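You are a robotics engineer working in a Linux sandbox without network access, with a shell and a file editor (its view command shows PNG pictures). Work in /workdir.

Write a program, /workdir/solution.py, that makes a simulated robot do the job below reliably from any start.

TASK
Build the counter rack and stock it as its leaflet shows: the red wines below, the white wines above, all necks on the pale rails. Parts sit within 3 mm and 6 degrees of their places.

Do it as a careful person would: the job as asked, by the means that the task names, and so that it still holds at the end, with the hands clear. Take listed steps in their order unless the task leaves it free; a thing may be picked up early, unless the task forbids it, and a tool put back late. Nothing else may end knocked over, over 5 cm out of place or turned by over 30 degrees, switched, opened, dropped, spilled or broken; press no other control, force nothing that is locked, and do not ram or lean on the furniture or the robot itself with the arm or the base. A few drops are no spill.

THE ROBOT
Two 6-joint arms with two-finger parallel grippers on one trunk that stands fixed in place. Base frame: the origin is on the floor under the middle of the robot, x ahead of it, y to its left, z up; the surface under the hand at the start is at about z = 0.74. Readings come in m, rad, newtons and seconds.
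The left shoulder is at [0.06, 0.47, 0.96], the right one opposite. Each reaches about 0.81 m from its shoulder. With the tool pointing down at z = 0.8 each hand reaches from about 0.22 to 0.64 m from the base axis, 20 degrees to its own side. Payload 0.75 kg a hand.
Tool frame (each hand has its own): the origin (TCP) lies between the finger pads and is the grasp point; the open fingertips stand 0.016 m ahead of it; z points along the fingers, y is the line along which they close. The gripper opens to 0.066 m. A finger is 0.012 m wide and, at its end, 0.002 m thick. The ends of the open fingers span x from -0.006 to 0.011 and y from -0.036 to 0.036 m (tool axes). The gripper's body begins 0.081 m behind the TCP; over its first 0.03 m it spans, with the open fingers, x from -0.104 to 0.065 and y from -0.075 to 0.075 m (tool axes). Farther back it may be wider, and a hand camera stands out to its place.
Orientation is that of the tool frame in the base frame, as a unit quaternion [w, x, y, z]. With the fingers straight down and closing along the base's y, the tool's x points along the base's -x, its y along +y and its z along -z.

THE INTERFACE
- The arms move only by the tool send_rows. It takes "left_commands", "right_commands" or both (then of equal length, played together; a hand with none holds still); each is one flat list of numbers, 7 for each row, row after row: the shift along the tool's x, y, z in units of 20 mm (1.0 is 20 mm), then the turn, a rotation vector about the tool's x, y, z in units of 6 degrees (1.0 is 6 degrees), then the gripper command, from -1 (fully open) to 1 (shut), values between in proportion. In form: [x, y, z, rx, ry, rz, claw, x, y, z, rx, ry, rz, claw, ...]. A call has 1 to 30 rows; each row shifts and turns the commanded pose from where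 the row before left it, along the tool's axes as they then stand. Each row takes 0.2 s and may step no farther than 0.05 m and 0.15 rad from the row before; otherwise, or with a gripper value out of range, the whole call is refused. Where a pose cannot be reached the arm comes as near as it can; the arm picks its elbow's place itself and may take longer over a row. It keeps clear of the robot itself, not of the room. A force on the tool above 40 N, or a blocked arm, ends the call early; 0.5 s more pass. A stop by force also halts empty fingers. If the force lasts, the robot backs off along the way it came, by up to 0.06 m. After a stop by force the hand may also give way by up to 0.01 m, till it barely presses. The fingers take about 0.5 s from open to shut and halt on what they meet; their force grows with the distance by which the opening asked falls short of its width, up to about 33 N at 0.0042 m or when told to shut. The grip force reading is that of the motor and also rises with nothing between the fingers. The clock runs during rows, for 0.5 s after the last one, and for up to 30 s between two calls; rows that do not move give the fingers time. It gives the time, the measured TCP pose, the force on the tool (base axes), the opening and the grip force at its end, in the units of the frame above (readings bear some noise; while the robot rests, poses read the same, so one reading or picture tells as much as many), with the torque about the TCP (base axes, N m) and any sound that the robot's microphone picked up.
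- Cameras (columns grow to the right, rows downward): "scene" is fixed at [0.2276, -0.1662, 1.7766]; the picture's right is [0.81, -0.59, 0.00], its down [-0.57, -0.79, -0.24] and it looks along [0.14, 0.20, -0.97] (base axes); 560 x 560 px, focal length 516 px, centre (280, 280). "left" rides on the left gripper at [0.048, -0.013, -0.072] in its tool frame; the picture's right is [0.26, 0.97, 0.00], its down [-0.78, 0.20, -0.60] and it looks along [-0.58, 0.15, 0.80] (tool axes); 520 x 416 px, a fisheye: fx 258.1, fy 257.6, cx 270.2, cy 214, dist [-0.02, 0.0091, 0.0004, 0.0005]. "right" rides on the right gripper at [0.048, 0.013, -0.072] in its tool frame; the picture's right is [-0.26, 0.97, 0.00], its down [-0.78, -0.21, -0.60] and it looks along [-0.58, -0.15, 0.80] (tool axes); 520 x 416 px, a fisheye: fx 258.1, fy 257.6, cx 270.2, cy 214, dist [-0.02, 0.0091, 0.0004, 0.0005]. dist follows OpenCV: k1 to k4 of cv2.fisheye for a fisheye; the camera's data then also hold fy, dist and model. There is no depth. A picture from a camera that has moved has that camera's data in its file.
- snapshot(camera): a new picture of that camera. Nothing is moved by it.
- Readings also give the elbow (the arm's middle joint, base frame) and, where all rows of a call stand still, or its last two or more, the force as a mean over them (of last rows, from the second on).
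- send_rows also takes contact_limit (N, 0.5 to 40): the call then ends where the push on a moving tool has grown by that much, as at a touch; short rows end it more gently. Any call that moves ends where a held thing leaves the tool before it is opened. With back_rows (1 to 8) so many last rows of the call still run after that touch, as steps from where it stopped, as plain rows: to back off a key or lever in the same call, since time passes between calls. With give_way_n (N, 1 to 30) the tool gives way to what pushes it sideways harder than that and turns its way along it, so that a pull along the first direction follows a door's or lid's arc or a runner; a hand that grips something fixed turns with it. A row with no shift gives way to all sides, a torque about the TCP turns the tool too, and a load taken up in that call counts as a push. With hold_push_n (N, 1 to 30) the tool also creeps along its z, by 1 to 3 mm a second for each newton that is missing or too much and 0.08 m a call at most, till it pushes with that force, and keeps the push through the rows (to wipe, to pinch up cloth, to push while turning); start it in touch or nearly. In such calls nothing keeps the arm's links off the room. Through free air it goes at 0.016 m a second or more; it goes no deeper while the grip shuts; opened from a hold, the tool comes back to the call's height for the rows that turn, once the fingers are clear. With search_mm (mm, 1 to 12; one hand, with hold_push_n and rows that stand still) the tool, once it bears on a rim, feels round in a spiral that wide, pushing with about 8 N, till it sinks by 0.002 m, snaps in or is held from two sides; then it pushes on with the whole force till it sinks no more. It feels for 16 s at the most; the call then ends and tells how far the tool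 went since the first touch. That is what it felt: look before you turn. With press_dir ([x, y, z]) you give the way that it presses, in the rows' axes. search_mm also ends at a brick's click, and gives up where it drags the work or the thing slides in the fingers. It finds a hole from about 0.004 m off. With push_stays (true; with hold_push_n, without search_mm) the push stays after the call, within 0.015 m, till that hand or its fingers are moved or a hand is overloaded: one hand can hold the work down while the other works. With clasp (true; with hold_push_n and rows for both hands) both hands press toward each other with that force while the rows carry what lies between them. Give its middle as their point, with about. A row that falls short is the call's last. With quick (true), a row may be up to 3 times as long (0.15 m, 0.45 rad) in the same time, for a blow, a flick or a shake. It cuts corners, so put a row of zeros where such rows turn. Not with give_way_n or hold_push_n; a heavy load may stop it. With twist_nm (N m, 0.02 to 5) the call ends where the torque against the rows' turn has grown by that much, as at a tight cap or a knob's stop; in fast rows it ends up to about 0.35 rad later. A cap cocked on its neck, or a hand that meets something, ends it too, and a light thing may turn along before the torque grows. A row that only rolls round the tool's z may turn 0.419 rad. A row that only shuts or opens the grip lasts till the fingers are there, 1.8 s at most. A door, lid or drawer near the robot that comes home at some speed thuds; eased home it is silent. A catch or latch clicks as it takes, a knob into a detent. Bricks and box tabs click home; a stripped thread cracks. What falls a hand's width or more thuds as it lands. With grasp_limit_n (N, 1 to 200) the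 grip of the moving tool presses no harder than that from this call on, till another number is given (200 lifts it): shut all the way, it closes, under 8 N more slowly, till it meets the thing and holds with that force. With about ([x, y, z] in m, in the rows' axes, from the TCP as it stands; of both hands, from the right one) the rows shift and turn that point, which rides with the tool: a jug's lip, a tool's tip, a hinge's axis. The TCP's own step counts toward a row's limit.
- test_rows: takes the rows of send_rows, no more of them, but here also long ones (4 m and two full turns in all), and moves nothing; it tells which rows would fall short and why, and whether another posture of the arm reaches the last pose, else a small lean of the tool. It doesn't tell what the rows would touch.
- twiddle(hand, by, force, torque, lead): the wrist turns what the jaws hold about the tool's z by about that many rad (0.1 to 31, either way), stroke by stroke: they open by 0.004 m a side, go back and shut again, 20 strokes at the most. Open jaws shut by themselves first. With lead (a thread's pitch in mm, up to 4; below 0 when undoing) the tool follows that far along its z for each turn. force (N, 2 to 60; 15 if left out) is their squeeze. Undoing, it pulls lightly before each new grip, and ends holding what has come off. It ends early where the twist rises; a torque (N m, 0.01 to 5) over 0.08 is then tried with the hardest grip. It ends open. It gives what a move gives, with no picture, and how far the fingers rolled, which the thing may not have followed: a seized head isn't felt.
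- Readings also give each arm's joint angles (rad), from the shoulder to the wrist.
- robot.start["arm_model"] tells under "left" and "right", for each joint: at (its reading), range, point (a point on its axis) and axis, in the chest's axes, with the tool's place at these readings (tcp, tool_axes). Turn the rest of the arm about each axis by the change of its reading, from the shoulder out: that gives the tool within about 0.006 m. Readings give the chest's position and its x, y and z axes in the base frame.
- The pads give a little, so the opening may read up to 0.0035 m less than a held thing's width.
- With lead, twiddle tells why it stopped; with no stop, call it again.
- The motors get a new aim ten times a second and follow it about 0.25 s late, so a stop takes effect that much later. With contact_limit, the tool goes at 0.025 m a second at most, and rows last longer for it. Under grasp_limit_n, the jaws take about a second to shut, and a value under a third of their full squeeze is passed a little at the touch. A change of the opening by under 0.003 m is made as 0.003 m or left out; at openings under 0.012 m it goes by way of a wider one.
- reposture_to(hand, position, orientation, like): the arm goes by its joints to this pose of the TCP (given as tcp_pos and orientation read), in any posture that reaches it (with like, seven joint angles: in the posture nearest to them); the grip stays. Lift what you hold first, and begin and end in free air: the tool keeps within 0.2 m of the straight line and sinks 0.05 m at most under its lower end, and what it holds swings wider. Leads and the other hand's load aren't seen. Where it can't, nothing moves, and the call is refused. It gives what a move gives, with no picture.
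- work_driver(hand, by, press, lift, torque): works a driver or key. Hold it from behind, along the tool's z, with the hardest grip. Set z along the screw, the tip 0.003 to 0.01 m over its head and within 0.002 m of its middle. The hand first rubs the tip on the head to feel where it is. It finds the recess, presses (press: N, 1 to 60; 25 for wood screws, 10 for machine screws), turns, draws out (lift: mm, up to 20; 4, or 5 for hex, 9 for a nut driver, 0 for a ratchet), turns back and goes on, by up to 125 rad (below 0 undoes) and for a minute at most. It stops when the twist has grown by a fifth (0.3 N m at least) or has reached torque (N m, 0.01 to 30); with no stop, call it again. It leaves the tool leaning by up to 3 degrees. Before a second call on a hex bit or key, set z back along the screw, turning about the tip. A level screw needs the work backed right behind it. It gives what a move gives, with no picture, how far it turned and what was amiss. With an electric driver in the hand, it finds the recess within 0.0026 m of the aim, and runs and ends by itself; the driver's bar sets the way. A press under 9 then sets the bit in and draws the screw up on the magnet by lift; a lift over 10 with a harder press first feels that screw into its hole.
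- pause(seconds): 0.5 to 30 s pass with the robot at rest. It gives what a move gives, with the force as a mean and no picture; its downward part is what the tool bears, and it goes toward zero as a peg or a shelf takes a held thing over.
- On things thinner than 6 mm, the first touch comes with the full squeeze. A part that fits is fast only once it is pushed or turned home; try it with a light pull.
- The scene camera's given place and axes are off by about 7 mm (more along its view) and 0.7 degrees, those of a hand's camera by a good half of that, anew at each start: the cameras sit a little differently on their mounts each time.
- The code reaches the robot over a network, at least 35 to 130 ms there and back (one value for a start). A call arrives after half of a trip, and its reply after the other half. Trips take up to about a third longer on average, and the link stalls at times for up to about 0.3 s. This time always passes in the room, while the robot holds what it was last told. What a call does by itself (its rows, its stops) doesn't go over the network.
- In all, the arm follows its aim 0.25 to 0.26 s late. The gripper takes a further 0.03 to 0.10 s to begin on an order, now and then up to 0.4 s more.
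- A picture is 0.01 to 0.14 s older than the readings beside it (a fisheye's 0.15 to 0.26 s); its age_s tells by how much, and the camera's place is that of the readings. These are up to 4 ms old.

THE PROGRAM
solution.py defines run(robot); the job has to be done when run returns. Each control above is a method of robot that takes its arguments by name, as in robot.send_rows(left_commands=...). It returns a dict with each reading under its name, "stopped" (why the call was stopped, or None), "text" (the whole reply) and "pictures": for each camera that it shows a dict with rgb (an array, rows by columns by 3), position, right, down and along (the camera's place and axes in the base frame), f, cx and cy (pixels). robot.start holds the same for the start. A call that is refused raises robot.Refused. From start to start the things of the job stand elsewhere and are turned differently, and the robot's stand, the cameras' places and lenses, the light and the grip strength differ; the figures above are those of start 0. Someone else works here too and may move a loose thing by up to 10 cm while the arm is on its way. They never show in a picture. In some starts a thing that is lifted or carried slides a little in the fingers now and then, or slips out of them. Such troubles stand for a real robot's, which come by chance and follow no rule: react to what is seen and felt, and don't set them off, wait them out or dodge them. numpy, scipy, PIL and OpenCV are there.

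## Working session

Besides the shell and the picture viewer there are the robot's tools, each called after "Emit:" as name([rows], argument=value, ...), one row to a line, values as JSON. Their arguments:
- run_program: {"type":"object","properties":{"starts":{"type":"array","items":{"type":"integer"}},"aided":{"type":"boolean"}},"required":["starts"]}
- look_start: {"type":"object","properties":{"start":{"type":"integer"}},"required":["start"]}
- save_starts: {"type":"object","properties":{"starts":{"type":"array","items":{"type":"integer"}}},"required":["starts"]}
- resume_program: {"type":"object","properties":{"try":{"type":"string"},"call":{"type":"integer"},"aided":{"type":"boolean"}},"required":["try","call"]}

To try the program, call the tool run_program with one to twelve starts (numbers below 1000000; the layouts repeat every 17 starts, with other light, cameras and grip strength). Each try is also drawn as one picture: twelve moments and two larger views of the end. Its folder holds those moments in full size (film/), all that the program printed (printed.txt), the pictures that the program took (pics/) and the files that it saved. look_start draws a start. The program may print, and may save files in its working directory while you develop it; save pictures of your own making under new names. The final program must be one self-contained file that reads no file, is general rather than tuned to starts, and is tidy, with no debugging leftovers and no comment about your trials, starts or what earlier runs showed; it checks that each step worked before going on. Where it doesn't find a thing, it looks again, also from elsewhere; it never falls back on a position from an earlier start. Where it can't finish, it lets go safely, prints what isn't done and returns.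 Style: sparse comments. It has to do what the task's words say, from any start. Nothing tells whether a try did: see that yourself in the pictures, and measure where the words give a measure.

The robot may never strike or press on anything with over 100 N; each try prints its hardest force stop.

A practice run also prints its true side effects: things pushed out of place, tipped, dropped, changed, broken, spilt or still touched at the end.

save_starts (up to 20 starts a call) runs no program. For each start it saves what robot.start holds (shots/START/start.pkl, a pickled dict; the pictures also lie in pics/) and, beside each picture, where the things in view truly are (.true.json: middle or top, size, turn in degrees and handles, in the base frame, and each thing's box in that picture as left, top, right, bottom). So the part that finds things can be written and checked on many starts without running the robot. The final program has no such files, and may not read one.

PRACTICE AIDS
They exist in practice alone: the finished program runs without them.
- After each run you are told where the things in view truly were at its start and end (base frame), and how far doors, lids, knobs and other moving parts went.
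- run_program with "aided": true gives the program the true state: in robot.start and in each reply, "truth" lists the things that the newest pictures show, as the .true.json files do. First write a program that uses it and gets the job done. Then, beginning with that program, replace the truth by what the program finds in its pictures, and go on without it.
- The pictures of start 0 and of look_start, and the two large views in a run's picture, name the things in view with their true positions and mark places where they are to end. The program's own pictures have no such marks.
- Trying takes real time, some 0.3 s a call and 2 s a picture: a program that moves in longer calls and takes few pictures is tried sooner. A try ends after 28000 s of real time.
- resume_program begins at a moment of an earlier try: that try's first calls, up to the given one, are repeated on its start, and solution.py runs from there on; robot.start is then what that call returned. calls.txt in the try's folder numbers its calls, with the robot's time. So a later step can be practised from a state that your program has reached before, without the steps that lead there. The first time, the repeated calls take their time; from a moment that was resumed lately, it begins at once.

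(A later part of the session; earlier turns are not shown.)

```bash
cd /workdir && ls dev dev/src runs | head -100 && wc -l dev/src/*.py dev/harness.py && cat dev/src/00*.py dev/src/10_geom.py dev/src/20_shapes.py
```

```text
dev:
__pycache__
ba.py
bafinger.py
build.sh
cam.py
harness.py
k0.py
lib0.py
plot.py
sheet.py
show.py
sol.py
src
t1.py
t10.py
t11.py
t12.py
t13.py
t14.py
t15.py
t16.py
t17.py
t18.py
t19.py
t2.py
t20.py
t21.py
t22.py
t23.py
t24.py
t25.py
t3.py
t4.py
t5.py
t6.py
t7.py
t8.py
t9.py
util.py

dev/src:
10_geom.py
20_shapes.py
30_vision.py
40_arm.py
45_search.py
50_cell.py
60_plan.py
70_job.py

runs:
002_start0
003_start0
004_start0
004_start12
005_start1
005_start5
006_start0
006_start8
007_start17
007_start18
007_start19
007_start20
007_start21
007_start22
007_start23
007_start24
007_start25
008_start26
008_start27
008_start28
008_start29
008_start30
008_start31
008_start32
008_start33
011_start0
  121 dev/src/10_geom.py
  287 dev/src/20_shapes.py
  271 dev/src/30_vision.py
  316 dev/src/40_arm.py
  158 dev/src/45_search.py
  224 dev/src/50_cell.py
  122 dev/src/60_plan.py
  146 dev/src/70_job.py
   89 dev/harness.py
 1734 total
"""Builds the counter rack and stocks it: red wines, posts, upper rails, white wines."""
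import itertools

import cv2
import numpy as np
from scipy.spatial.transform import Rotation

MM = 0.001
DEG = np.pi / 180
EX, EY, EZ = np.eye(3)


# ---------------------------------------------------------------- geometry

def rx(a):
    c, s = np.cos(a), np.sin(a)
    return np.array([[1, 0, 0], [0, c, -s], [0, s, c]])


def ry(a):
    c, s = np.cos(a), np.sin(a)
    return np.array([[c, 0, s], [0, 1, 0], [-s, 0, c]])


def rz(a):
    c, s = np.cos(a), np.sin(a)
    return np.array([[c, -s, 0], [s, c, 0], [0, 0, 1]])


def rot(vector):
    return cv2.Rodrigues(np.array(vector, float))[0]


def rotvec(R):
    return Rotation.from_matrix(R).as_rotvec()


def norm(v):
    return np.linalg.norm(v, axis=-1)


def unit(v):
    return v / (norm(v)[..., None] + 1e-12)


def angle(a, b):
    return np.arccos(np.clip(unit(a) @ unit(b), -1, 1))


def swing(a, b):
    """The least turn that takes direction a to direction b."""
    return rot(unit(np.cross(a, b)) * angle(a, b))


def frame(p=(0, 0, 0), R=np.eye(3)):
    T = np.eye(4)
    T[:3, :3], T[:3, 3] = R, p
    return T


def frames(places, turns):
    """Every turn at every place."""
    T = np.tile(np.eye(4), (len(turns), len(places), 1, 1))
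    T[..., :3, 3], T[..., :3, :3] = places, np.array(turns)[:, None]
    return T.reshape(-1, 4, 4)


def grid(*axes):
    return np.stack(np.meshgrid(*axes), -1).reshape(-1, len(axes))


def inv(T):
    return frame(-T[:3, :3].T @ T[:3, 3], T[:3, :3].T)


def apply(T, P):
    """Points of the frame T (or of each of several frames) in the room."""
    return np.asarray(P, float) @ T[..., :3, :3].swapaxes(-1, -2) + (T[:3, 3] if T.ndim == 2 else T[..., None, :3, 3])


def local(T, P):
    return (np.asarray(P, float) - T[:3, 3]) @ T[:3, :3]


def shifted(T, step):
    return frame(T[:3, 3] + step, T[:3, :3])


def twisted(T, d, pivot=None):
    """T shifted by d[:3] and turned by d[3:] about the pivot (its own origin if none)."""
    pivot = T[:3, 3] if pivot is None else pivot
    R = rot(d[3:])
    return frame(pivot + R @ (T[:3, 3] - pivot) + d[:3], R @ T[:3, :3])


def twist(A, B):
    """The shift and turn that take frame A to frame B."""
    return np.r_[B[:3, 3] - A[:3, 3], rotvec(B[:3, :3] @ A[:3, :3].T)]


def between(A, B, share):
    return twisted(A, twist(A, B) * share)


def spread(shift_mm, turn_deg, R=np.eye(3)):
    """Square root of a pose covariance, given along the axes R."""
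    S = np.zeros((6, 6))
    S[:3, :3] = R * (np.ones(3) * shift_mm * MM)
    S[3:, 3:] = R * (np.ones(3) * turn_deg * DEG)
    return S


def levered(S, lever):
    """The spread of a pose that lies by the lever away from where S holds."""
    return np.r_[S[:3] + np.cross(S[3:].T, lever).T, S[3:]]


def root(C):
    values, vectors = np.linalg.eigh(C)
    return vectors * np.sqrt(np.maximum(values, 0))


# ---------------------------------------------------------------- the parts

RAIL_HALF = np.array([11, 104, 14]) * MM
RAIL_X = 57.5 * MM
HOLE_Y, HOLE_R = 89 * MM, 5.65 * MM
NOTCH_Y = 36 * MM
PALE_NOTCH, DARK_NOTCH = (14.7 * MM, 19.7 * MM), (26.6 * MM, 20 * MM)  # radius, height of the centre
PLATE_HALF = np.array([75, 103.4, 6]) * MM
POST_R, POST_HALF = 8.9 * MM, 22.5 * MM
PIN_R, PIN_END = 4.95 * MM, 35.5 * MM
BOTTLE_R, BOTTLE_HALF, CAP_R, CAP_Z = 25.7 * MM, 93.6 * MM, 13.6 * MM, 52.4 * MM
GLASS = np.array([(-91, 25.7), (12, 25.7), (16, 25.35), (20, 24.5), (24, 22.85), (28, 20.7), (32, 17.8), (36, 15.35),
                  (40, 13.9), (44, 13.4), (52.4, 12.8)]) * MM  # height and radius
BOARD_HALF = np.array([164.5, 384.8, 4.7]) * MM
BLOCK_HALF = np.array([12.8, 12.8, 5.9]) * MM
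LEAFLET_HALF, LEAFLET_LEAN = np.array([153, 210, 1]) * MM, 60 * DEG
TABLE_Z, BOARD_Z, BASE_X = 0.74, 0.75, -40 * MM
RAILS, BOTTLES = ("pale", "dark"), ("white", "red")
PLATFORM = (0.2, 0.835)  # front and top of the robot's own stand
BLOCKS = grid([-90, -10], [-160, 160], [0]) * MM
CRADLES = grid([-44], [-333, -245, 245, 333], [0]) * MM
CHOCK_HALF, CHOCK_AT = np.array([35, 3.2, 2.5]) * MM, np.array([38.5, 19, 2.5]) * MM


def box_distance(P, half):
    q = np.abs(P) - half
    return norm(np.maximum(q, 0)) + np.minimum(q.max(-1), 0)


def rod_distance(P, radius, half):
    a, b = np.hypot(P[..., 0], P[..., 1]) - radius, np.abs(P[..., 2]) - half
    return np.hypot(np.maximum(a, 0), np.maximum(b, 0)) + np.minimum(np.maximum(a, b), 0)


def polyline(corners, step=3 * MM, dark=None):
    """Edge samples as rows of: point, step along the edge, direction to the darker side."""
    rows = []
    corners = np.asarray(corners, float)
    for a, b in zip(corners, corners[1:]):
        n = max(1, round(norm(b - a) / step + 0.017))
        P = a + (np.arange(n)[:, None] + 0.5) / n * (b - a)
        rows.append(np.c_[P, np.tile((b - a) / n, (n, 1)), np.tile(np.zeros(3) if dark is None else dark, (n, 1))])
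    return np.vstack(rows)


def ring(centre, radius, n=24, hole=False):
    a = (np.arange(n) + 0.5) * 2 * np.pi / n
    out = np.c_[np.cos(a), np.sin(a), 0 * a]
    return np.c_[centre + radius * out, np.cross(EZ, out) * 2 * np.pi * radius / n, -out * hole]


def rectangle(half, z, step=3 * MM):
    return polyline([(x * half[0], y * half[1], z) for x, y in ((1, 1), (1, -1), (-1, -1), (-1, 1), (1, 1))], step)


def moved(edges, step):
    return edges + np.r_[step, np.zeros(6)]


class Shape:
    half = None
    lines = np.zeros((0, 9))

    @property
    def skin(self):
        return self.lines[::2, :3]

    def distance(self, P):
        return box_distance(P, self.half)

    def edges(self, eye):
        return self.lines


class Box(Shape):
    def __init__(self, half, step=3 * MM, hole=False):
        self.half = np.asarray(half, float)
        self.lines = np.vstack([rectangle(half, half[2], step), rectangle(half, -half[2], step)]
                               + [ring(half[2] * EZ, HOLE_R, hole=True)] * hole)


class Rail(Shape):
    """Long along y, notches up."""

    def __init__(self, notch):
        self.half, self.notch = RAIL_HALF, notch
        (w, l, h), (r, zc) = RAIL_HALF, notch
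        a = np.linspace(-1, 1, 13) * np.arccos((zc - h) / r)
        arcs = [(y + r * np.sin(t), zc - r * np.cos(t)) for y in (-NOTCH_Y, NOTCH_Y) for t in a]
        outline = [(-l, -h), (-l, h)] + arcs + [(l, h), (l, -h), (-l, -h)]
        across = [(y, z) for y, z in outline[:-1] if abs(z) > h - 1e-6]
        self.lines = np.vstack([polyline([(x, y, z) for y, z in outline]) for x in (-w, w)]
                               + [polyline([(-w, y, z), (w, y, z)]) for y, z in across]
                               + [ring((0, y, z), HOLE_R, hole=True) for y in (-HOLE_Y, HOLE_Y) for z in (-h, h)])

    def distance(self, P):
        notch = self.notch[0] - np.hypot(np.abs(P[..., 1]) - NOTCH_Y, P[..., 2] - self.notch[1])
        return np.maximum(box_distance(P, self.half), notch)


class Turned(Shape):
    """A body of revolution about z, given by stretches of (z, radius)."""

    def __init__(self, stretches, rings):
        self.side = np.vstack([polyline([(r, 0, z) for z, r in s], 2.5 * MM) for s in stretches])
        self.lines = np.vstack([ring(z * EZ, r, n) for z, r, n in rings])

    @property
    def skin(self):
        return np.vstack([self.lines[:, :3]] + [self.side[::3, :3] @ rz(a) for a in np.arange(12) * np.pi / 6])

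    def edges(self, eye):
        r, z, dr, dz = self.side[:, [0, 2, 3, 5]].T
        cos = (r - dr / dz * (z - eye[2])) / (np.hypot(eye[0], eye[1]) + 1e-9)
        rows = [self.lines]
        for sign in (1, -1):
            a = np.arctan2(eye[1], eye[0]) + sign * np.arccos(np.clip(cos, -1, 1))
            c, s = np.cos(a), np.sin(a)
            step = np.c_[dr * c, dr * s, dz] * np.where(np.abs(cos) < 1, 1, 1e-3)[:, None]
            rows.append(np.c_[r * c, r * s, z, step, np.zeros((len(r), 3))])
        return np.vstack(rows)


class Post(Turned):
    def __init__(self):
        self.half = np.array([POST_R, POST_R, PIN_END])
        chamfer = 1 * MM
        super().__init__([[(-POST_HALF, POST_R), (POST_HALF, POST_R)]]
                         + [[(s * POST_HALF, PIN_R), (s * (PIN_END - chamfer), PIN_R)] for s in (-1, 1)],
                         [(s * POST_HALF, POST_R, 28) for s in (-1, 1)]
                         + [(s * PIN_END, PIN_R - chamfer, 16) for s in (-1, 1)])

    def distance(self, P):
        return np.minimum(rod_distance(P, POST_R, POST_HALF), rod_distance(P, PIN_R, PIN_END))


class Bottle(Turned):
    """Neck toward +z."""

    def __init__(self):
        self.half = np.array([BOTTLE_R, BOTTLE_R, BOTTLE_HALF])
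        super().__init__([GLASS, [(CAP_Z, CAP_R), (BOTTLE_HALF - 1 * MM, CAP_R)]],
                         [(CAP_Z, CAP_R, 36), (BOTTLE_HALF, CAP_R - 0.8 * MM, 36), (*GLASS[0], 48),
                          (-BOTTLE_HALF, BOTTLE_R - 2.5 * MM, 48)])

    def distance(self, P):
        return rod_distance(P, np.interp(P[..., 2], *GLASS.T), BOTTLE_HALF)


class Group(Shape):
    def __init__(self, members):
        self.members = [(shape, np.array(at, float)) for shape, at in members]
        self.half = np.max([np.abs(at) + shape.half for shape, at in self.members], 0)
        self.lines = np.vstack([moved(shape.lines, at) for shape, at in self.members])

    def distance(self, P):
        d = self.members[0][0].distance(P - self.members[0][1])
        for shape, at in self.members[1:]:
            near = np.abs(P[..., 1] - at[1]) - shape.half[1] < d
            d[near] = np.minimum(d[near], shape.distance(P[near] - at))
        return d


class Board(Group):
    """Origin in the middle of its top."""

    def __init__(self):
        block, chock = Box(BLOCK_HALF, hole=True), Box(CHOCK_HALF, 6 * MM)
        super().__init__([(Box(BOARD_HALF, 6 * MM), -BOARD_HALF[2] * EZ)]
                         + [(block, at + BLOCK_HALF[2] * EZ) for at in BLOCKS]
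                         + [(chock, at + CHOCK_AT * (1, side, 1)) for at in CRADLES for side in (-1, 1)])


class Base(Group):
    """Origin in the middle of its underside, the dark rail toward +x."""

    def __init__(self):
        z = 2 * PLATE_HALF[2] + RAIL_HALF[2]
        super().__init__([(Box(PLATE_HALF), PLATE_HALF[2] * EZ),
                          (Rail(PALE_NOTCH), (-RAIL_X, 0, z)), (Rail(DARK_NOTCH), (RAIL_X, 0, z))])
        self.lines = self.lines[self.distance(self.lines[:, :3] + 0.5 * MM * EZ) > -0.3 * MM]


SHAPES = {"board": Board(), "base": Base(), "post": Post(), "pale": Rail(PALE_NOTCH), "dark": Rail(DARK_NOTCH),
          "red": Bottle(), "white": Bottle(), "leaflet": Box(LEAFLET_HALF, 8 * MM)}


class Thing:
    def __init__(self, kind, T, shape=None):
        self.kind, self.T = kind, T
        self.shape = shape or SHAPES[kind]

    @property
    def p(self):
        return self.T[:3, 3]

    def distance(self, P):
        return self.shape.distance(local(self.T, P))

    @property
    def axis(self):
        return self.T[:3, self.shape.half.argmax()]

    def spine(self, share):
        """Points along that share of its length."""
        return self.p + np.outer(np.linspace(-share, share, 9), self.axis * self.shape.half.max())

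    def edges(self, eye):
        rows = self.shape.edges(local(self.T, eye))
        return moved((rows.reshape(-1, 3, 3) @ self.T[:3, :3].T).reshape(-1, 9), self.p)

    def hides(self, P, eye):
        """Which of the points it hides from the eye."""
        A = local(self.T, P)
        D = local(self.T, eye) - A
        length = norm(D)
        D = D / length[:, None] + 1e-9
        a, b = (-self.shape.half - A) / D, (self.shape.half - A) / D
        enter = np.maximum(np.minimum(a, b).max(1), 0)
        leave = np.minimum(np.maximum(a, b).min(1), length)
        hidden = leave > enter + 0.3 * MM
        if hidden.any():
            share = np.array([0.01, 0.04, 0.1, 0.18, 0.28, 0.39, 0.5, 0.61, 0.72, 0.83, 0.94])
            t = enter[hidden, None] + (leave - enter)[hidden, None] * share
            hidden[hidden] = self.shape.distance(A[hidden, None] + t[..., None] * D[hidden, None]).min(1) < -0.15 * MM
        return hidden


# ---------------------------------------------------------------- the hand

TIP_Z, PAD_X = 15.75 * MM, 3.5 * MM
PAD = np.array([PAD_X, 0, 8 * MM])
FULL_WIDTH = 66 * MM
# Cuts through a finger: z, x from and to, y from and to (counted from the pad's end).
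FINGER = np.array([[-78, -22, 22, 7, 28], [-52, -26, 26, 6.8, 27], [-38, -20.4, 27, 5.5, 25], [-29, -17, 18, 4.6, 22],
                   [-12, -10.9, 14.4, 2.8, 14.5], [15.75, -0.75, 8.8, 0.1, 2.3]]).T * MM


def box_points(low, high, step):
    P = grid(*[np.linspace(a, b, int(np.ceil((b - a) / step)) + 1) for a, b in zip(low, high)])
    return P[(np.isclose(P, low) | np.isclose(P, high)).any(1)]


class FingerOutline(Shape):
    """The edges of the dark fingers that the hand's camera sees, in the tool's frame."""

    def __init__(self, width):
        self.half = np.zeros(3)
        lines = (([(8.95, 2.65, 15), (14.38, 14.51, -12)], -EX), ([(-1.01, 0.1, 15), (-21.02, 5.68, -40)], EX),
                 ([(7.95, 0.12, 15.75), (0, 0.12, 15.75)], -EZ))
        self.lines = np.vstack([polyline((np.array(ends) * MM + width / 2 * EY) * (1, side, 1), 1.5 * MM, dark)
                                for ends, dark in lines for side in (1, -1)])


class Fingers(Shape):
    """Both fingers, a little swollen, as they block the view."""

    def __init__(self, width):
        self.width = width
        self.half = np.array([29 * MM, width / 2 + 30 * MM, 80 * MM])

    def distance(self, P):
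        x, y, z = P[..., 0], np.abs(P[..., 1]) - self.width / 2, P[..., 2]
        x0, x1, y0, y1 = (np.interp(z, FINGER[0], row) for row in FINGER[1:])
        return np.max([x0 - x, x - x1, y0 - y, y - y1, z - TIP_Z], 0) - 1.1 * MM


def finger_points():
    cuts = []
    for z in TIP_Z - np.array([0, 4, 9, 15, 22, 30, 38, 46, 54, 62, 71, 81, 91]) * MM:
        x0, x1, y0, y1 = (np.interp(z, FINGER[0], row) for row in FINGER[1:])
        P = np.array(list(itertools.product(np.linspace(x0, x1, 5), np.linspace(y0, y1, 3), [z])))
        cuts.append(np.delete(P, [4, 7, 10], 0))
    return np.vstack(cuts)


FINGER_POINTS = finger_points()
BODY_POINTS = np.vstack([box_points(np.array(low) * MM, np.array(high) * MM, step * MM) for low, high, step in (
    ((-22, -76, -110), (22, 76, -76), 13), ((-32, -30, -135), (36, 30, -79), 17), ((36, -26, -95), (67, 26, -67), 11),
    ((-112, -26, -140), (-50, 26, -92), 16), ((-36, -36, -235), (36, 36, -135), 24))])


def hand_points(width):
    finger = FINGER_POINTS + width / 2 * EY
    return np.vstack([finger, finger * (1, -1, 1), BODY_POINTS])
cat: 'dev/src/00*.py': No such file or directory
```

```bash
cd /workdir && cat dev/src/40_arm.py dev/harness.py dev/build.sh
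```

```text
# ---------------------------------------------------------------- the arms

UPPER_ARM, FOREARM, TOOL = np.array([0.0595, 0, 0.3]), 0.3, 0.1998
LOW = np.array([-3.05, -1.81, 0.24, -3.05, -1.83, -3.05])
HIGH = np.array([3.05, 1.22, 3.1, 3.05, 2.19, 3.05])
DOWN = np.diag([-1.0, 1.0, -1.0])
OFFSET_SPREAD = np.array([0.03, 0.015, 0.02, 0.055, 0.025, 0.085])
SHIFT_SPREAD = np.array([16, 16, 5]) * MM


class Trouble(Exception):
    """A step did not work."""


class Chain:
    """An arm's nominal kinematics. Angles are signed alike for both arms."""

    def __init__(self, shoulder):
        self.shoulder = shoulder

    def links(self, q):
        turret = rz(q[0])
        upper = turret @ ry(q[1])
        fore = upper @ ry(q[2])
        rolled = fore @ rz(q[3])
        R = rolled @ ry(q[4]) @ rz(q[5])
        elbow = self.shoulder + upper @ UPPER_ARM
        wrist = elbow + FOREARM * fore[:, 2]
        axes = np.array([EZ, turret[:, 1], turret[:, 1], fore[:, 2], rolled[:, 1], R[:, 2]])
        return frame(wrist + TOOL * R[:, 2], R), axes, np.array([self.shoulder, self.shoulder, elbow, wrist, wrist, wrist])

    def pose(self, q):
        return self.links(q)[0]

    def jacobian(self, q):
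        T, axes, points = self.links(q)
        return np.c_[np.cross(axes, T[:3, 3] - points), axes].T

    def solve(self, T):
        """Joint angles for one pose or many, elbow up; the arm points at what is out of reach."""
        w = T[..., :3, 3] - TOOL * T[..., :3, 2] - self.shoulder
        upper, crook = norm(UPPER_ARM), np.arctan2(UPPER_ARM[0], UPPER_ARM[2])
        bend = np.arccos(np.clip((norm(w) ** 2 - upper ** 2 - FOREARM ** 2) / (2 * upper * FOREARM), -1, 1))
        waist = np.arctan2(w[..., 1], w[..., 0])
        lean = (np.arctan2(norm(w[..., :2]), w[..., 2]) - crook
                - np.arctan2(FOREARM * np.sin(bend), upper + FOREARM * np.cos(bend)))
        fore = Rotation.from_euler("ZY", np.stack([waist, lean + bend + crook], -1).reshape(-1, 2)).as_matrix()
        M = fore.reshape(*waist.shape, 3, 3).swapaxes(-1, -2) @ T[..., :3, :3]
        return np.stack([waist, lean, bend + crook, np.arctan2(M[..., 1, 2], M[..., 0, 2]),
                         np.arccos(np.clip(M[..., 2, 2], -1, 1)), np.arctan2(M[..., 2, 1], -M[..., 2, 0])], -1)


def wrapped(a):
    return (a + np.pi) % (2 * np.pi) - np.pi


class Calibration:
    """Learns from the hand's pictures where the tool truly is at given joint readings.

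    Joint offsets, sag and the placing of the arm are linear terms; a smooth field over the postures
    and the play of the last moves take up the rest.
    """

    def __init__(self, chain):
        self.chain = chain
        self.offsets, self.shift = np.zeros(6), np.zeros(3)
        self.records = []
        self.rest = np.zeros(6)

    def terms(self, q, load):
        q = q + self.offsets
        T, J = self.chain.pose(q), self.chain.jacobian(q)
        sag = J[2] * [0, 0.02, 0.05, 0.05, 0.06, 0]
        return T, J, np.c_[J * OFFSET_SPREAD, np.eye(6, 3) * SHIFT_SPREAD, J * sag, J * sag * 0.6 * load,
                           spread(0.7, 0.3, T[:3, :3])]

    def kernel(self, a, b):
        """Covariance of the pose errors of two lists of (readings, travel so far, jacobian, terms)."""
        (qa, ta, Ja, Fa), (qb, tb, Jb, Fb) = ([np.array(part) for part in zip(*side)] for side in (a, b))
        near = np.exp(-0.5 * (((qa[:, None] - qb) / [0.5, 0.4, 0.6, 0.8, 0.6, 1.5]) ** 2).sum(-1))
        recent = np.exp(-np.abs(ta[:, None] - tb) / 0.25)
        Ja, Jb = (J.reshape(-1, 6) * [1, 1, 1.3, 2.2, 2, 2.2] for J in (Ja, Jb))
        return (Fa.reshape(len(Ja), -1) @ Fb.reshape(len(Jb), -1).T
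                + Ja @ Jb.T * np.kron(0.003 ** 2 * near + 0.0014 ** 2 * recent, np.ones((6, 6))))

    def add(self, q, load, travel, T, C):
        self.records.append((q, load, travel, T, 4 * C + spread(0.2, 0.06) ** 2))
        if len(self.records) > 36:
            postures = np.array([record[0] for record in self.records])
            del self.records[(norm(np.diff(postures, axis=0))[:-3] + 0.002 * np.arange(33)).argmin()]
        for again in (True, False) if len(self.records) > 4 else (True, True, False):
            self.known, misses = [], []
            for q, load, travel, T, _ in self.records:
                nominal, J, F = self.terms(q, load)
                self.known.append((q, travel, J, F))
                misses.append(twist(nominal, T) + J @ self.offsets)
            K = self.kernel(self.known, self.known)
            for i, record in enumerate(self.records):
                K[6 * i:6 * i + 6, 6 * i:6 * i + 6] += record[4]
            self.inverse = np.linalg.inv(K)
            self.weights = self.inverse @ np.concatenate(misses)
            if again:
                learnt = np.vstack([F for *_, F in self.known]).T @ self.weights
                self.offsets, self.shift = OFFSET_SPREAD * learnt[:6], SHIFT_SPREAD * learnt[6:9]
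        self.rest = self.records[-1][4] @ self.weights[-6:]

    def predict(self, q, load, travel):
        """The tool's pose and its covariance."""
        nominal, J, F = self.terms(q, load)
        here = [(q, travel, J, F)]
        C = self.kernel(here, here)
        if not self.records:
            return nominal, C
        k = self.kernel(here, self.known)
        rest = self.rest * np.exp(-abs(travel - self.records[-1][2]) / 0.4)
        return twisted(nominal, k @ self.weights - J @ self.offsets + rest), C - k @ self.inverse @ k.T


class Drive:
    """Learns how far the soft joints stay from their commands.

    The terms, six each: the unknown start of the commanded pose, a steady offset, the arm's weight,
    a load's weight, friction, and a passing rest.
    """

    def __init__(self, chain):
        self.chain = chain
        self.x = np.r_[np.zeros(12), np.array([0, 42, 5, 20, 20, 0, 0, 16, 12, 20, 20, 0]) * 1e-3, np.ones(6), np.zeros(6)]
        self.P = np.diag(np.r_[np.zeros(6), 1, 4, 5, 2, 3, 1, 0, 10, 12, 20, 20, 0, 0, 6, 8, 15, 15, 0, [200] * 6, [3] * 6] * 1e-3) ** 2
        self.origin = None

    def restart(self, q, shift_mm, turn_deg):
        self.origin = self.chain.pose(q)[:3, 3]
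        self.x[:6] = self.P[:6] = self.P[:, :6] = 0
        self.P[:6, :6] = spread(shift_mm, turn_deg) ** 2

    def terms(self, q, way, load):
        J = self.chain.jacobian(q)
        start = np.linalg.solve(J.T @ J + 1e-4 * np.eye(6), J.T @ levered(np.eye(6), self.chain.pose(q)[:3, 3] - self.origin))
        friction = np.array([2.5, 3 + 22 * abs(J[2, 1]) + load, 7 + load, 3.5, 4, 3.2]) * 1e-3
        return np.hstack([start] + [np.diag(d) for d in (np.ones(6), -J[2], -J[2] * load, -way * friction, np.ones(6))])

    def trail(self, q, way, load):
        """Reading less command for joints that have come this way (1 or -1), or rest in between."""
        return self.terms(q, way, load) @ self.x

    def learn(self, q, way, load, trail, sliding, travel):
        keep = np.r_[np.ones(30), [np.exp(-travel / 0.5 - 0.03)] * 6]
        self.x, self.P = keep * self.x, self.P * np.outer(keep, keep) + np.diag(1 - keep ** 2) * 0.003 ** 2
        H = self.terms(q, way, load)[sliding]
        miss = trail[sliding] - H @ self.x
        S = H @ self.P @ H.T + np.eye(len(H)) * (0.003 + 0.003 * min(travel, 1)) ** 2
        gain = np.linalg.solve(S + np.diag(np.maximum(miss ** 2 / 9 - np.diag(S), 0)), H @ self.P).T
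        self.x, self.P = self.x + gain @ miss, self.P - gain @ H @ self.P


class Arm:
    def __init__(self, robot, name):
        self.robot, self.name = robot, name
        self.side = 1 if name == "left" else -1
        start = robot.start
        chest = frame(start["chest position"], np.array(start["chest axes"]).T)
        self.chain = Chain(apply(chest, start["arm_model"][name]["point"][1]))
        self.calibration = Calibration(self.chain)
        self.q, self.travel = None, 0.0
        self.read(start)
        self.drive = Drive(self.chain)
        self.drive.restart(self.q, 3, 0.5)
        self.aim = self.q - self.drive.trail(self.q, 0, 0)
        self.opening = self.width
        self.held = self.hold = None
        w, x, y, z = start[name + "_orientation"]
        tool = frame(start[name + "_tcp_pos"], Rotation.from_quat([x, y, z, w]).as_matrix())
        self.mount = inv(tool) @ View(start["pictures"][name]).T

    def read(self, reply):
        q = np.array(reply[self.name + "_joint angles"])[[0, 1, 3, 4, 5, 6]] * [-self.side, 1, 1, -self.side, 1, -self.side]
        if self.q is not None:
            self.travel += norm(q - self.q)
        self.q, self.width = q, reply[self.name + "_grip_width"]

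    @property
    def load(self):
        return float(self.held is not None and self.held.kind in ("red", "white"))

    def pose_at(self, q):
        return self.calibration.predict(q, self.load, self.travel + norm(q - self.q))[0]

    @property
    def T(self):
        return self.pose_at(self.q)

    def rough_pose(self, q):
        return shifted(self.chain.pose(q + self.calibration.offsets), self.calibration.shift)

    def rough_joints(self, T):
        return wrapped(self.chain.solve(frame(-self.calibration.shift) @ T) - self.calibration.offsets)

    def joints_for(self, T):
        q = self.rough_joints(T)
        for _ in range(3):
            J = self.chain.jacobian(q + self.calibration.offsets)
            q = q + np.linalg.solve(J.T @ J + 1e-5 * np.eye(6), J.T @ twist(self.pose_at(q), T))
        return q

    def strain(self, T):
        """How awkward the poses are for the arm; infinite if out of reach."""
        q = self.rough_joints(T)
        room = np.stack([(HIGH[1] - 0.03 - q[..., 1]) / 0.06, (q[..., 2] - 0.55) / 0.12, (2.6 - q[..., 2]) / 0.15,
                         (q[..., 4] - 0.2) / 0.15, (2.1 - q[..., 4]) / 0.1, (2.0 - np.abs(q[..., 3])) / 0.3,
                         (2.9 - np.abs(q[..., 5])) / 0.1, (1.7 - np.abs(q[..., 0])) / 0.1], -1)
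        cost = 2 * np.exp(-np.maximum(room, 0)).sum(-1) + 0.1 * q[..., 3] ** 2 + 0.03 * q[..., 5] ** 2
        return np.where(room.min(-1) > 0, cost, np.inf)

    def within_reach(self, T):
        """The pose, drawn toward the shoulder as far as need be."""
        inward = unit((self.chain.shoulder - T[:3, 3] + TOOL * T[:3, 2]) * (1, 1, 0))
        options = np.array([shifted(T, d * inward) for d in np.arange(0, 0.3, 0.01)])
        return options[(self.strain(options) + 0.15 * np.arange(30)).argmin()]

    def limbs(self, q):
        """Clouds of points whose hulls hold the turret, the upper arm, the forearm and the hand."""
        T, _, joints = self.chain.links(q + self.calibration.offsets)
        ball = 55 * MM * unit(grid(*[[-1.0, 0, 1]] * 3))
        ends = (joints[0] - 0.12 * EZ, joints[0], joints[2], joints[3])
        clouds = [np.vstack([a + ball, b + ball]) for a, b in zip(ends, ends[1:])] + [apply(T, hand_points(self.width))]
        return [P + self.calibration.shift for P in clouds]

    def send(self, aims, **options):
        """Plays commanded joint angles, one row for each."""
        rows = []
        T = self.chain.pose(self.aim)
        claw = float(np.clip(1 - 2 * self.opening / FULL_WIDTH, -1, 1))
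        for aim in aims:
            goal = self.chain.pose(aim)
            d = twist(T, goal)
            count = int(max(norm(d[:3]) / 0.048, norm(d[3:]) / 0.145)) + 1
            for _ in range(count):
                R = T[:3, :3]
                rows += [*(R.T @ d[:3] / count / 0.02), *(R.T @ d[3:] / count / (6 * DEG)), claw]
                T = twisted(T, d / count)
        for i in range(0, len(rows), 210):
            reply = self.robot.send_rows(**{self.name + "_commands": [float(v) for v in rows[i:i + 210]]}, **options)
            self.read(reply)
            if reply["stopped"]:
                self.aim = self.q.copy()
                self.drive.restart(self.q, 6, 1.2)
                return reply
        self.aim = np.array(aims[-1])
        return reply

    def follow(self, path, rest=1, free=True):
        """Takes the joints along the path of readings, leading each by its friction. True if not stopped."""
        middle, forward = (self.drive.trail(self.q, way, self.load) for way in (0, 1))
        way = np.clip((self.q - self.aim - middle) / (forward - middle), -1, 1)
        anchor, before, aims = self.q.copy(), self.q.copy(), []
        for q in path:
            going = np.abs(q - anchor) > 0.0012
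            way = np.where(going, np.sign(q - anchor), 0.7 * way)
            anchor[going] = q[going]
            aims.append(np.clip(q - self.drive.trail(q, way, self.load), LOW, HIGH))
        reply = self.send(aims + aims[-1:] * rest)
        if free and not reply["stopped"]:
            sliding = (np.abs(way) == 1) | (np.abs(self.q - path[-1]) > 0.004)
            way = np.where(np.abs(way) == 1, way, np.sign(self.q - before))
            self.drive.learn(self.q, way, self.load, self.q - self.aim, sliding, norm(self.q - before))
        return not reply["stopped"]

    def glide(self, T, step=8 * MM, **options):
        """A straight, slow move of the tool."""
        start, goal = self.T, self.joints_for(T)
        d = twist(start, T)
        count = int(max(norm(d[:3]) / step, norm(d[3:]) / (6 * step))) + 1
        shares = np.arange(1, count + 1) / count
        ends = wrapped(self.q - self.rough_joints(start)), wrapped(goal - self.rough_joints(T))
        path = [self.rough_joints(between(start, T, s)) + (1 - s) * ends[0] + s * ends[1] for s in shares]
        if np.abs(np.diff([self.q] + path, axis=0)).max() > 0.6:
            raise Trouble("no straight way for the %s arm" % self.name)
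        return self.follow(path, **options)

    def sweep(self, stations, speed=1.0):
        """A move in joint space through the stations, eased at both ends."""
        stations = np.array([self.q] + list(stations))
        lengths = [1e-6 + max(norm(self.chain.pose(a)[:3, 3] - self.chain.pose(b)[:3, 3]) / 0.035, np.abs(a - b).max() / 0.1)
                   for a, b in zip(stations, stations[1:])]
        marks = np.r_[0, np.cumsum(lengths)]
        count = int(marks[-1] / speed) + 3
        pace = np.minimum(np.minimum(np.arange(1, count + 1), np.arange(count, 0, -1)), 2.5)
        places = np.cumsum(pace) / pace.sum() * marks[-1]
        return self.follow(np.array([np.interp(places, marks, column) for column in stations.T]).T, rest=2)

    def settle(self, T, points, tolerance, tries=4):
        """Nudges the tool till its points are where the pose T has them. The last bit falls to the wrist."""
        points = np.atleast_2d(points)
        for attempt in range(tries + 1):
            now = self.T
            miss = (apply(T, points) - apply(now, points)) / tolerance
            if norm(miss).max() < 1 or attempt == tries:
                return norm(miss).max()
            J = self.chain.jacobian(self.q + self.calibration.offsets)
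            A = np.vstack([(J[:3] + np.cross(J[3:].T, P - now[:3, 3]).T) / np.reshape(tolerance, (-1, 1))
                           for P in apply(now, points)] + [J[3:] / (1.5 * DEG)])
            b = np.r_[miss.ravel(), twist(now, T)[3:] / (1.5 * DEG)]
            options = []
            for big in itertools.product((False, True), repeat=3):
                use = np.r_[big, True, True, True]
                dq = np.zeros(6)
                dq[use] = np.linalg.solve(A[:, use].T @ A[:, use] + 100 * np.eye(use.sum()), A[:, use].T @ b)
                options.append((((A @ dq - b) ** 2).sum() + ((A[:, use] * 0.0022) ** 2).sum(), dq))
            self.follow([self.q + min(options, key=lambda option: option[0])[1]])

    def grip(self, opening, **options):
        self.opening = opening
        self.send([self.aim] * 3, **options)



# ======== DEV HARNESS ========
import pickle as _pickle, time as _time, traceback as _tb
_LOG, _OUT = [], []
_state = {"truth": None, "t": 0.0}
def _say(*a):
    _OUT.append("%6.1f " % _state["t"] + " ".join(str(x) for x in a))
def _f(v, k=1000, n=1):
    return "[" + " ".join("%.*f" % (n, x * k) for x in np.ravel(v)) + "]"
class _Robot:
    def __init__(self, robot):
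        self._r, self.start, self.Refused = robot, robot.start, robot.Refused
        self.calls = 0
    def __getattr__(self, name):
        f = getattr(self._r, name)
        def call(**kw):
            r = f(**kw); self.calls += 1
            _state["t"] = r.get("t", _state["t"]); _state["reply"] = r; _state["calls"] = self.calls
            if name == "snapshot":
                _state["truth"] = r.get("truth"); _state["pic"] = r["pictures"][kw["camera"]]
            if r.get("stopped"): _say("STOPPED", r["stopped"])
            for line in str(r.get("text", "")).splitlines():
                if "sound" in line.lower() or "heard" in line.lower(): _say("TEXT", line)
            return r
        return call
def _wrap(cls, name, after=None, before=None):
    f = getattr(cls, name)
    def g(self, *a, **k):
        pre = before(self, *a, **k) if before else None
        r = f(self, *a, **k)
        if after: after(self, r, pre, *a, **k)
        return r
    setattr(cls, name, g)
def _snap_after(self, view, pre, camera):
    view.pic, view.truth, view.call = _state["pic"], _state["truth"], _state["calls"]
def _reg_before(self, arm, view, q, travel, *a, **k):
    return arm.calibration.predict(q, arm.load, travel)[0], {t: t.T for t in self.standing}, arm.hold, _time.process_time()
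def _reg_after(self, marks, pre, arm, view, q, travel, focus=None, doubt=None):
    tool = view.T @ inv(arm.mount)
    things = self.standing + [arm.held] * bool(arm.held)
    _LOG.append(dict(pic=view.pic, T=view.T, truth=view.truth, things=[(t.kind, t.T) for t in things], tool=tool, width=arm.width, q=q, arm=arm.name, held=bool(arm.held), predicted=pre[0], before=[(t.kind, T) for t, T in pre[1].items()], hold0=pre[2], mount=arm.mount, marks=marks and [marks[t] for t in things], focus=things.index(focus) if focus in things else None))
    if marks is None:
        return _say("look", len(_LOG) - 1, "FAILED")
    d = twist(pre[0], tool)
    s = "look %d c%d %s %.1fs d%s%s board %.2f base %.2f/%d" % (len(_LOG) - 1, view.call, arm.name[0], _time.process_time() - pre[3], _f(d[:3]), _f(d[3:], 1 / DEG), marks[self.board][0], *marks[self.base])
    if focus is not None and focus is not arm.held:
        s += " focus %.2f/%d moved%s" % (*marks[focus], _f(focus.p - pre[1][focus][:3, 3]))
    if arm.held:
        d = twist(pre[2], arm.hold)
        s += " held %.2f/%d slid%s%s" % (*marks[arm.held], _f(d[:3]), _f(d[3:], 1 / DEG))
    who = arm.held or focus
    tr = view.truth["things"] if isinstance(view.truth, dict) else view.truth
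    if who is not None and tr:
        c = lambda t: np.array(t["centre"])
        b = [t for t in tr if "base" in t["name"]]
        if b: _state["off"] = c(b[0]) - 0.02 * EZ - self.base.p
        if "off" in _state:
            near = min(tr, key=lambda t: norm(c(t) - who.p - _state["off"]))
            s += " err%s tilt %s" % (_f(who.p + _state["off"] - c(near)), near["tilt"])
    _say(s)
def _follow_after(self, r, pre, path, **k):
    reply = _state["reply"]
    _LOG2.append(dict(arm=self.name, aim=self.aim.copy(), q=self.q.copy(), goal=path[-1], before=pre[0], slack=pre[1], load=self.load, held=self.held and self.held.kind, force=reply[self.name + "_force"], free=k.get("free", True), n=len(path)))
    d = twist(self.chain.pose(path[-1]), self.chain.pose(self.q))
    _say("   follow", len(path), "miss", _f(d[:3]), _f(self.q - path[-1], n=0), "F", _f(reply[self.name + "_force"], 1, 0), "w %.1f" % (self.width * 1000))
_LOG2 = []
_wrap(Cell, "snapshot", _snap_after)
_wrap(Cell, "register", _reg_after, _reg_before)
_wrap(Arm, "follow", _follow_after, lambda self, *a, **k: (self.q.copy(), self.slack.copy()))
_wrap(Arm, "grip", lambda self, r, pre, o, **k: _say("grip %.1f -> %.1f" % (o * 1000, self.width * 1000)))
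_wrap(Arm, "settle", lambda self, r, pre, *a, **k: _say("  settled %.1f" % r))
_wrap(Cell, "survey", lambda self, r, pre: _say("SURVEY missing", r, [(t.kind, _f(t.p, 1, 3)) for t in self.parts]))
_wrap(Job, "take", None, lambda self, m: _say("TAKE", m.source.kind, m.arm.name, "cost %.1f" % m.cost, _f(m.source.T[:3, 3], 1, 3), "->", _f(m.goal.T[:3, 3], 1, 3), "grip", _f(m.grip[:3, 3], n=0), "tool z", _f((m.source.T @ m.approach)[:3, 2], 1, 2), "x", _f((m.source.T @ m.approach)[:3, 0], 1, 2)))
_wrap(Job, "put", lambda self, r, pre, arm, goal: _say("PUT off %.1f mm %.1f deg" % tuple(np.array(off_place(pre, goal.T)) * (1000, 1 / DEG))), lambda self, arm, goal: (_say("PUT"), arm.held)[1])
_init = Trouble.__init__
def _trouble(self, *a):
    _say("TROUBLE", *a); _init(self, *a)
Trouble.__init__ = _trouble
_run = run
def run(robot):
    t0 = _time.time()
    try:
        _run(_Robot(robot))
    except Exception:
        _say(_tb.format_exc()); print(_tb.format_exc()[-400:])
    print("sim %.0f s, real %.0f s, looks %d, troubles %d" % (_state["t"], _time.time() - t0, len(_LOG), sum("TROUBLE" in l for l in _OUT)))
    open("trace.txt", "w").write("\n".join(_OUT) + "\n")
    _pickle.dump(_LOG, open("log.pkl", "wb")); _pickle.dump(_LOG2, open("moves.pkl", "wb"))
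#!/bin/bash
# build.sh [dev|final]: dev/sol.py always; solution.py with or without the harness
cd /workdir; cat dev/src/*.py > dev/sol.py
[ "$1" = dev ] && cat dev/sol.py dev/harness.py > solution.py
[ "$1" = final ] && cp dev/sol.py solution.py
python -m pyflakes dev/sol.py 2>/dev/null; python -m py_compile dev/sol.py
```

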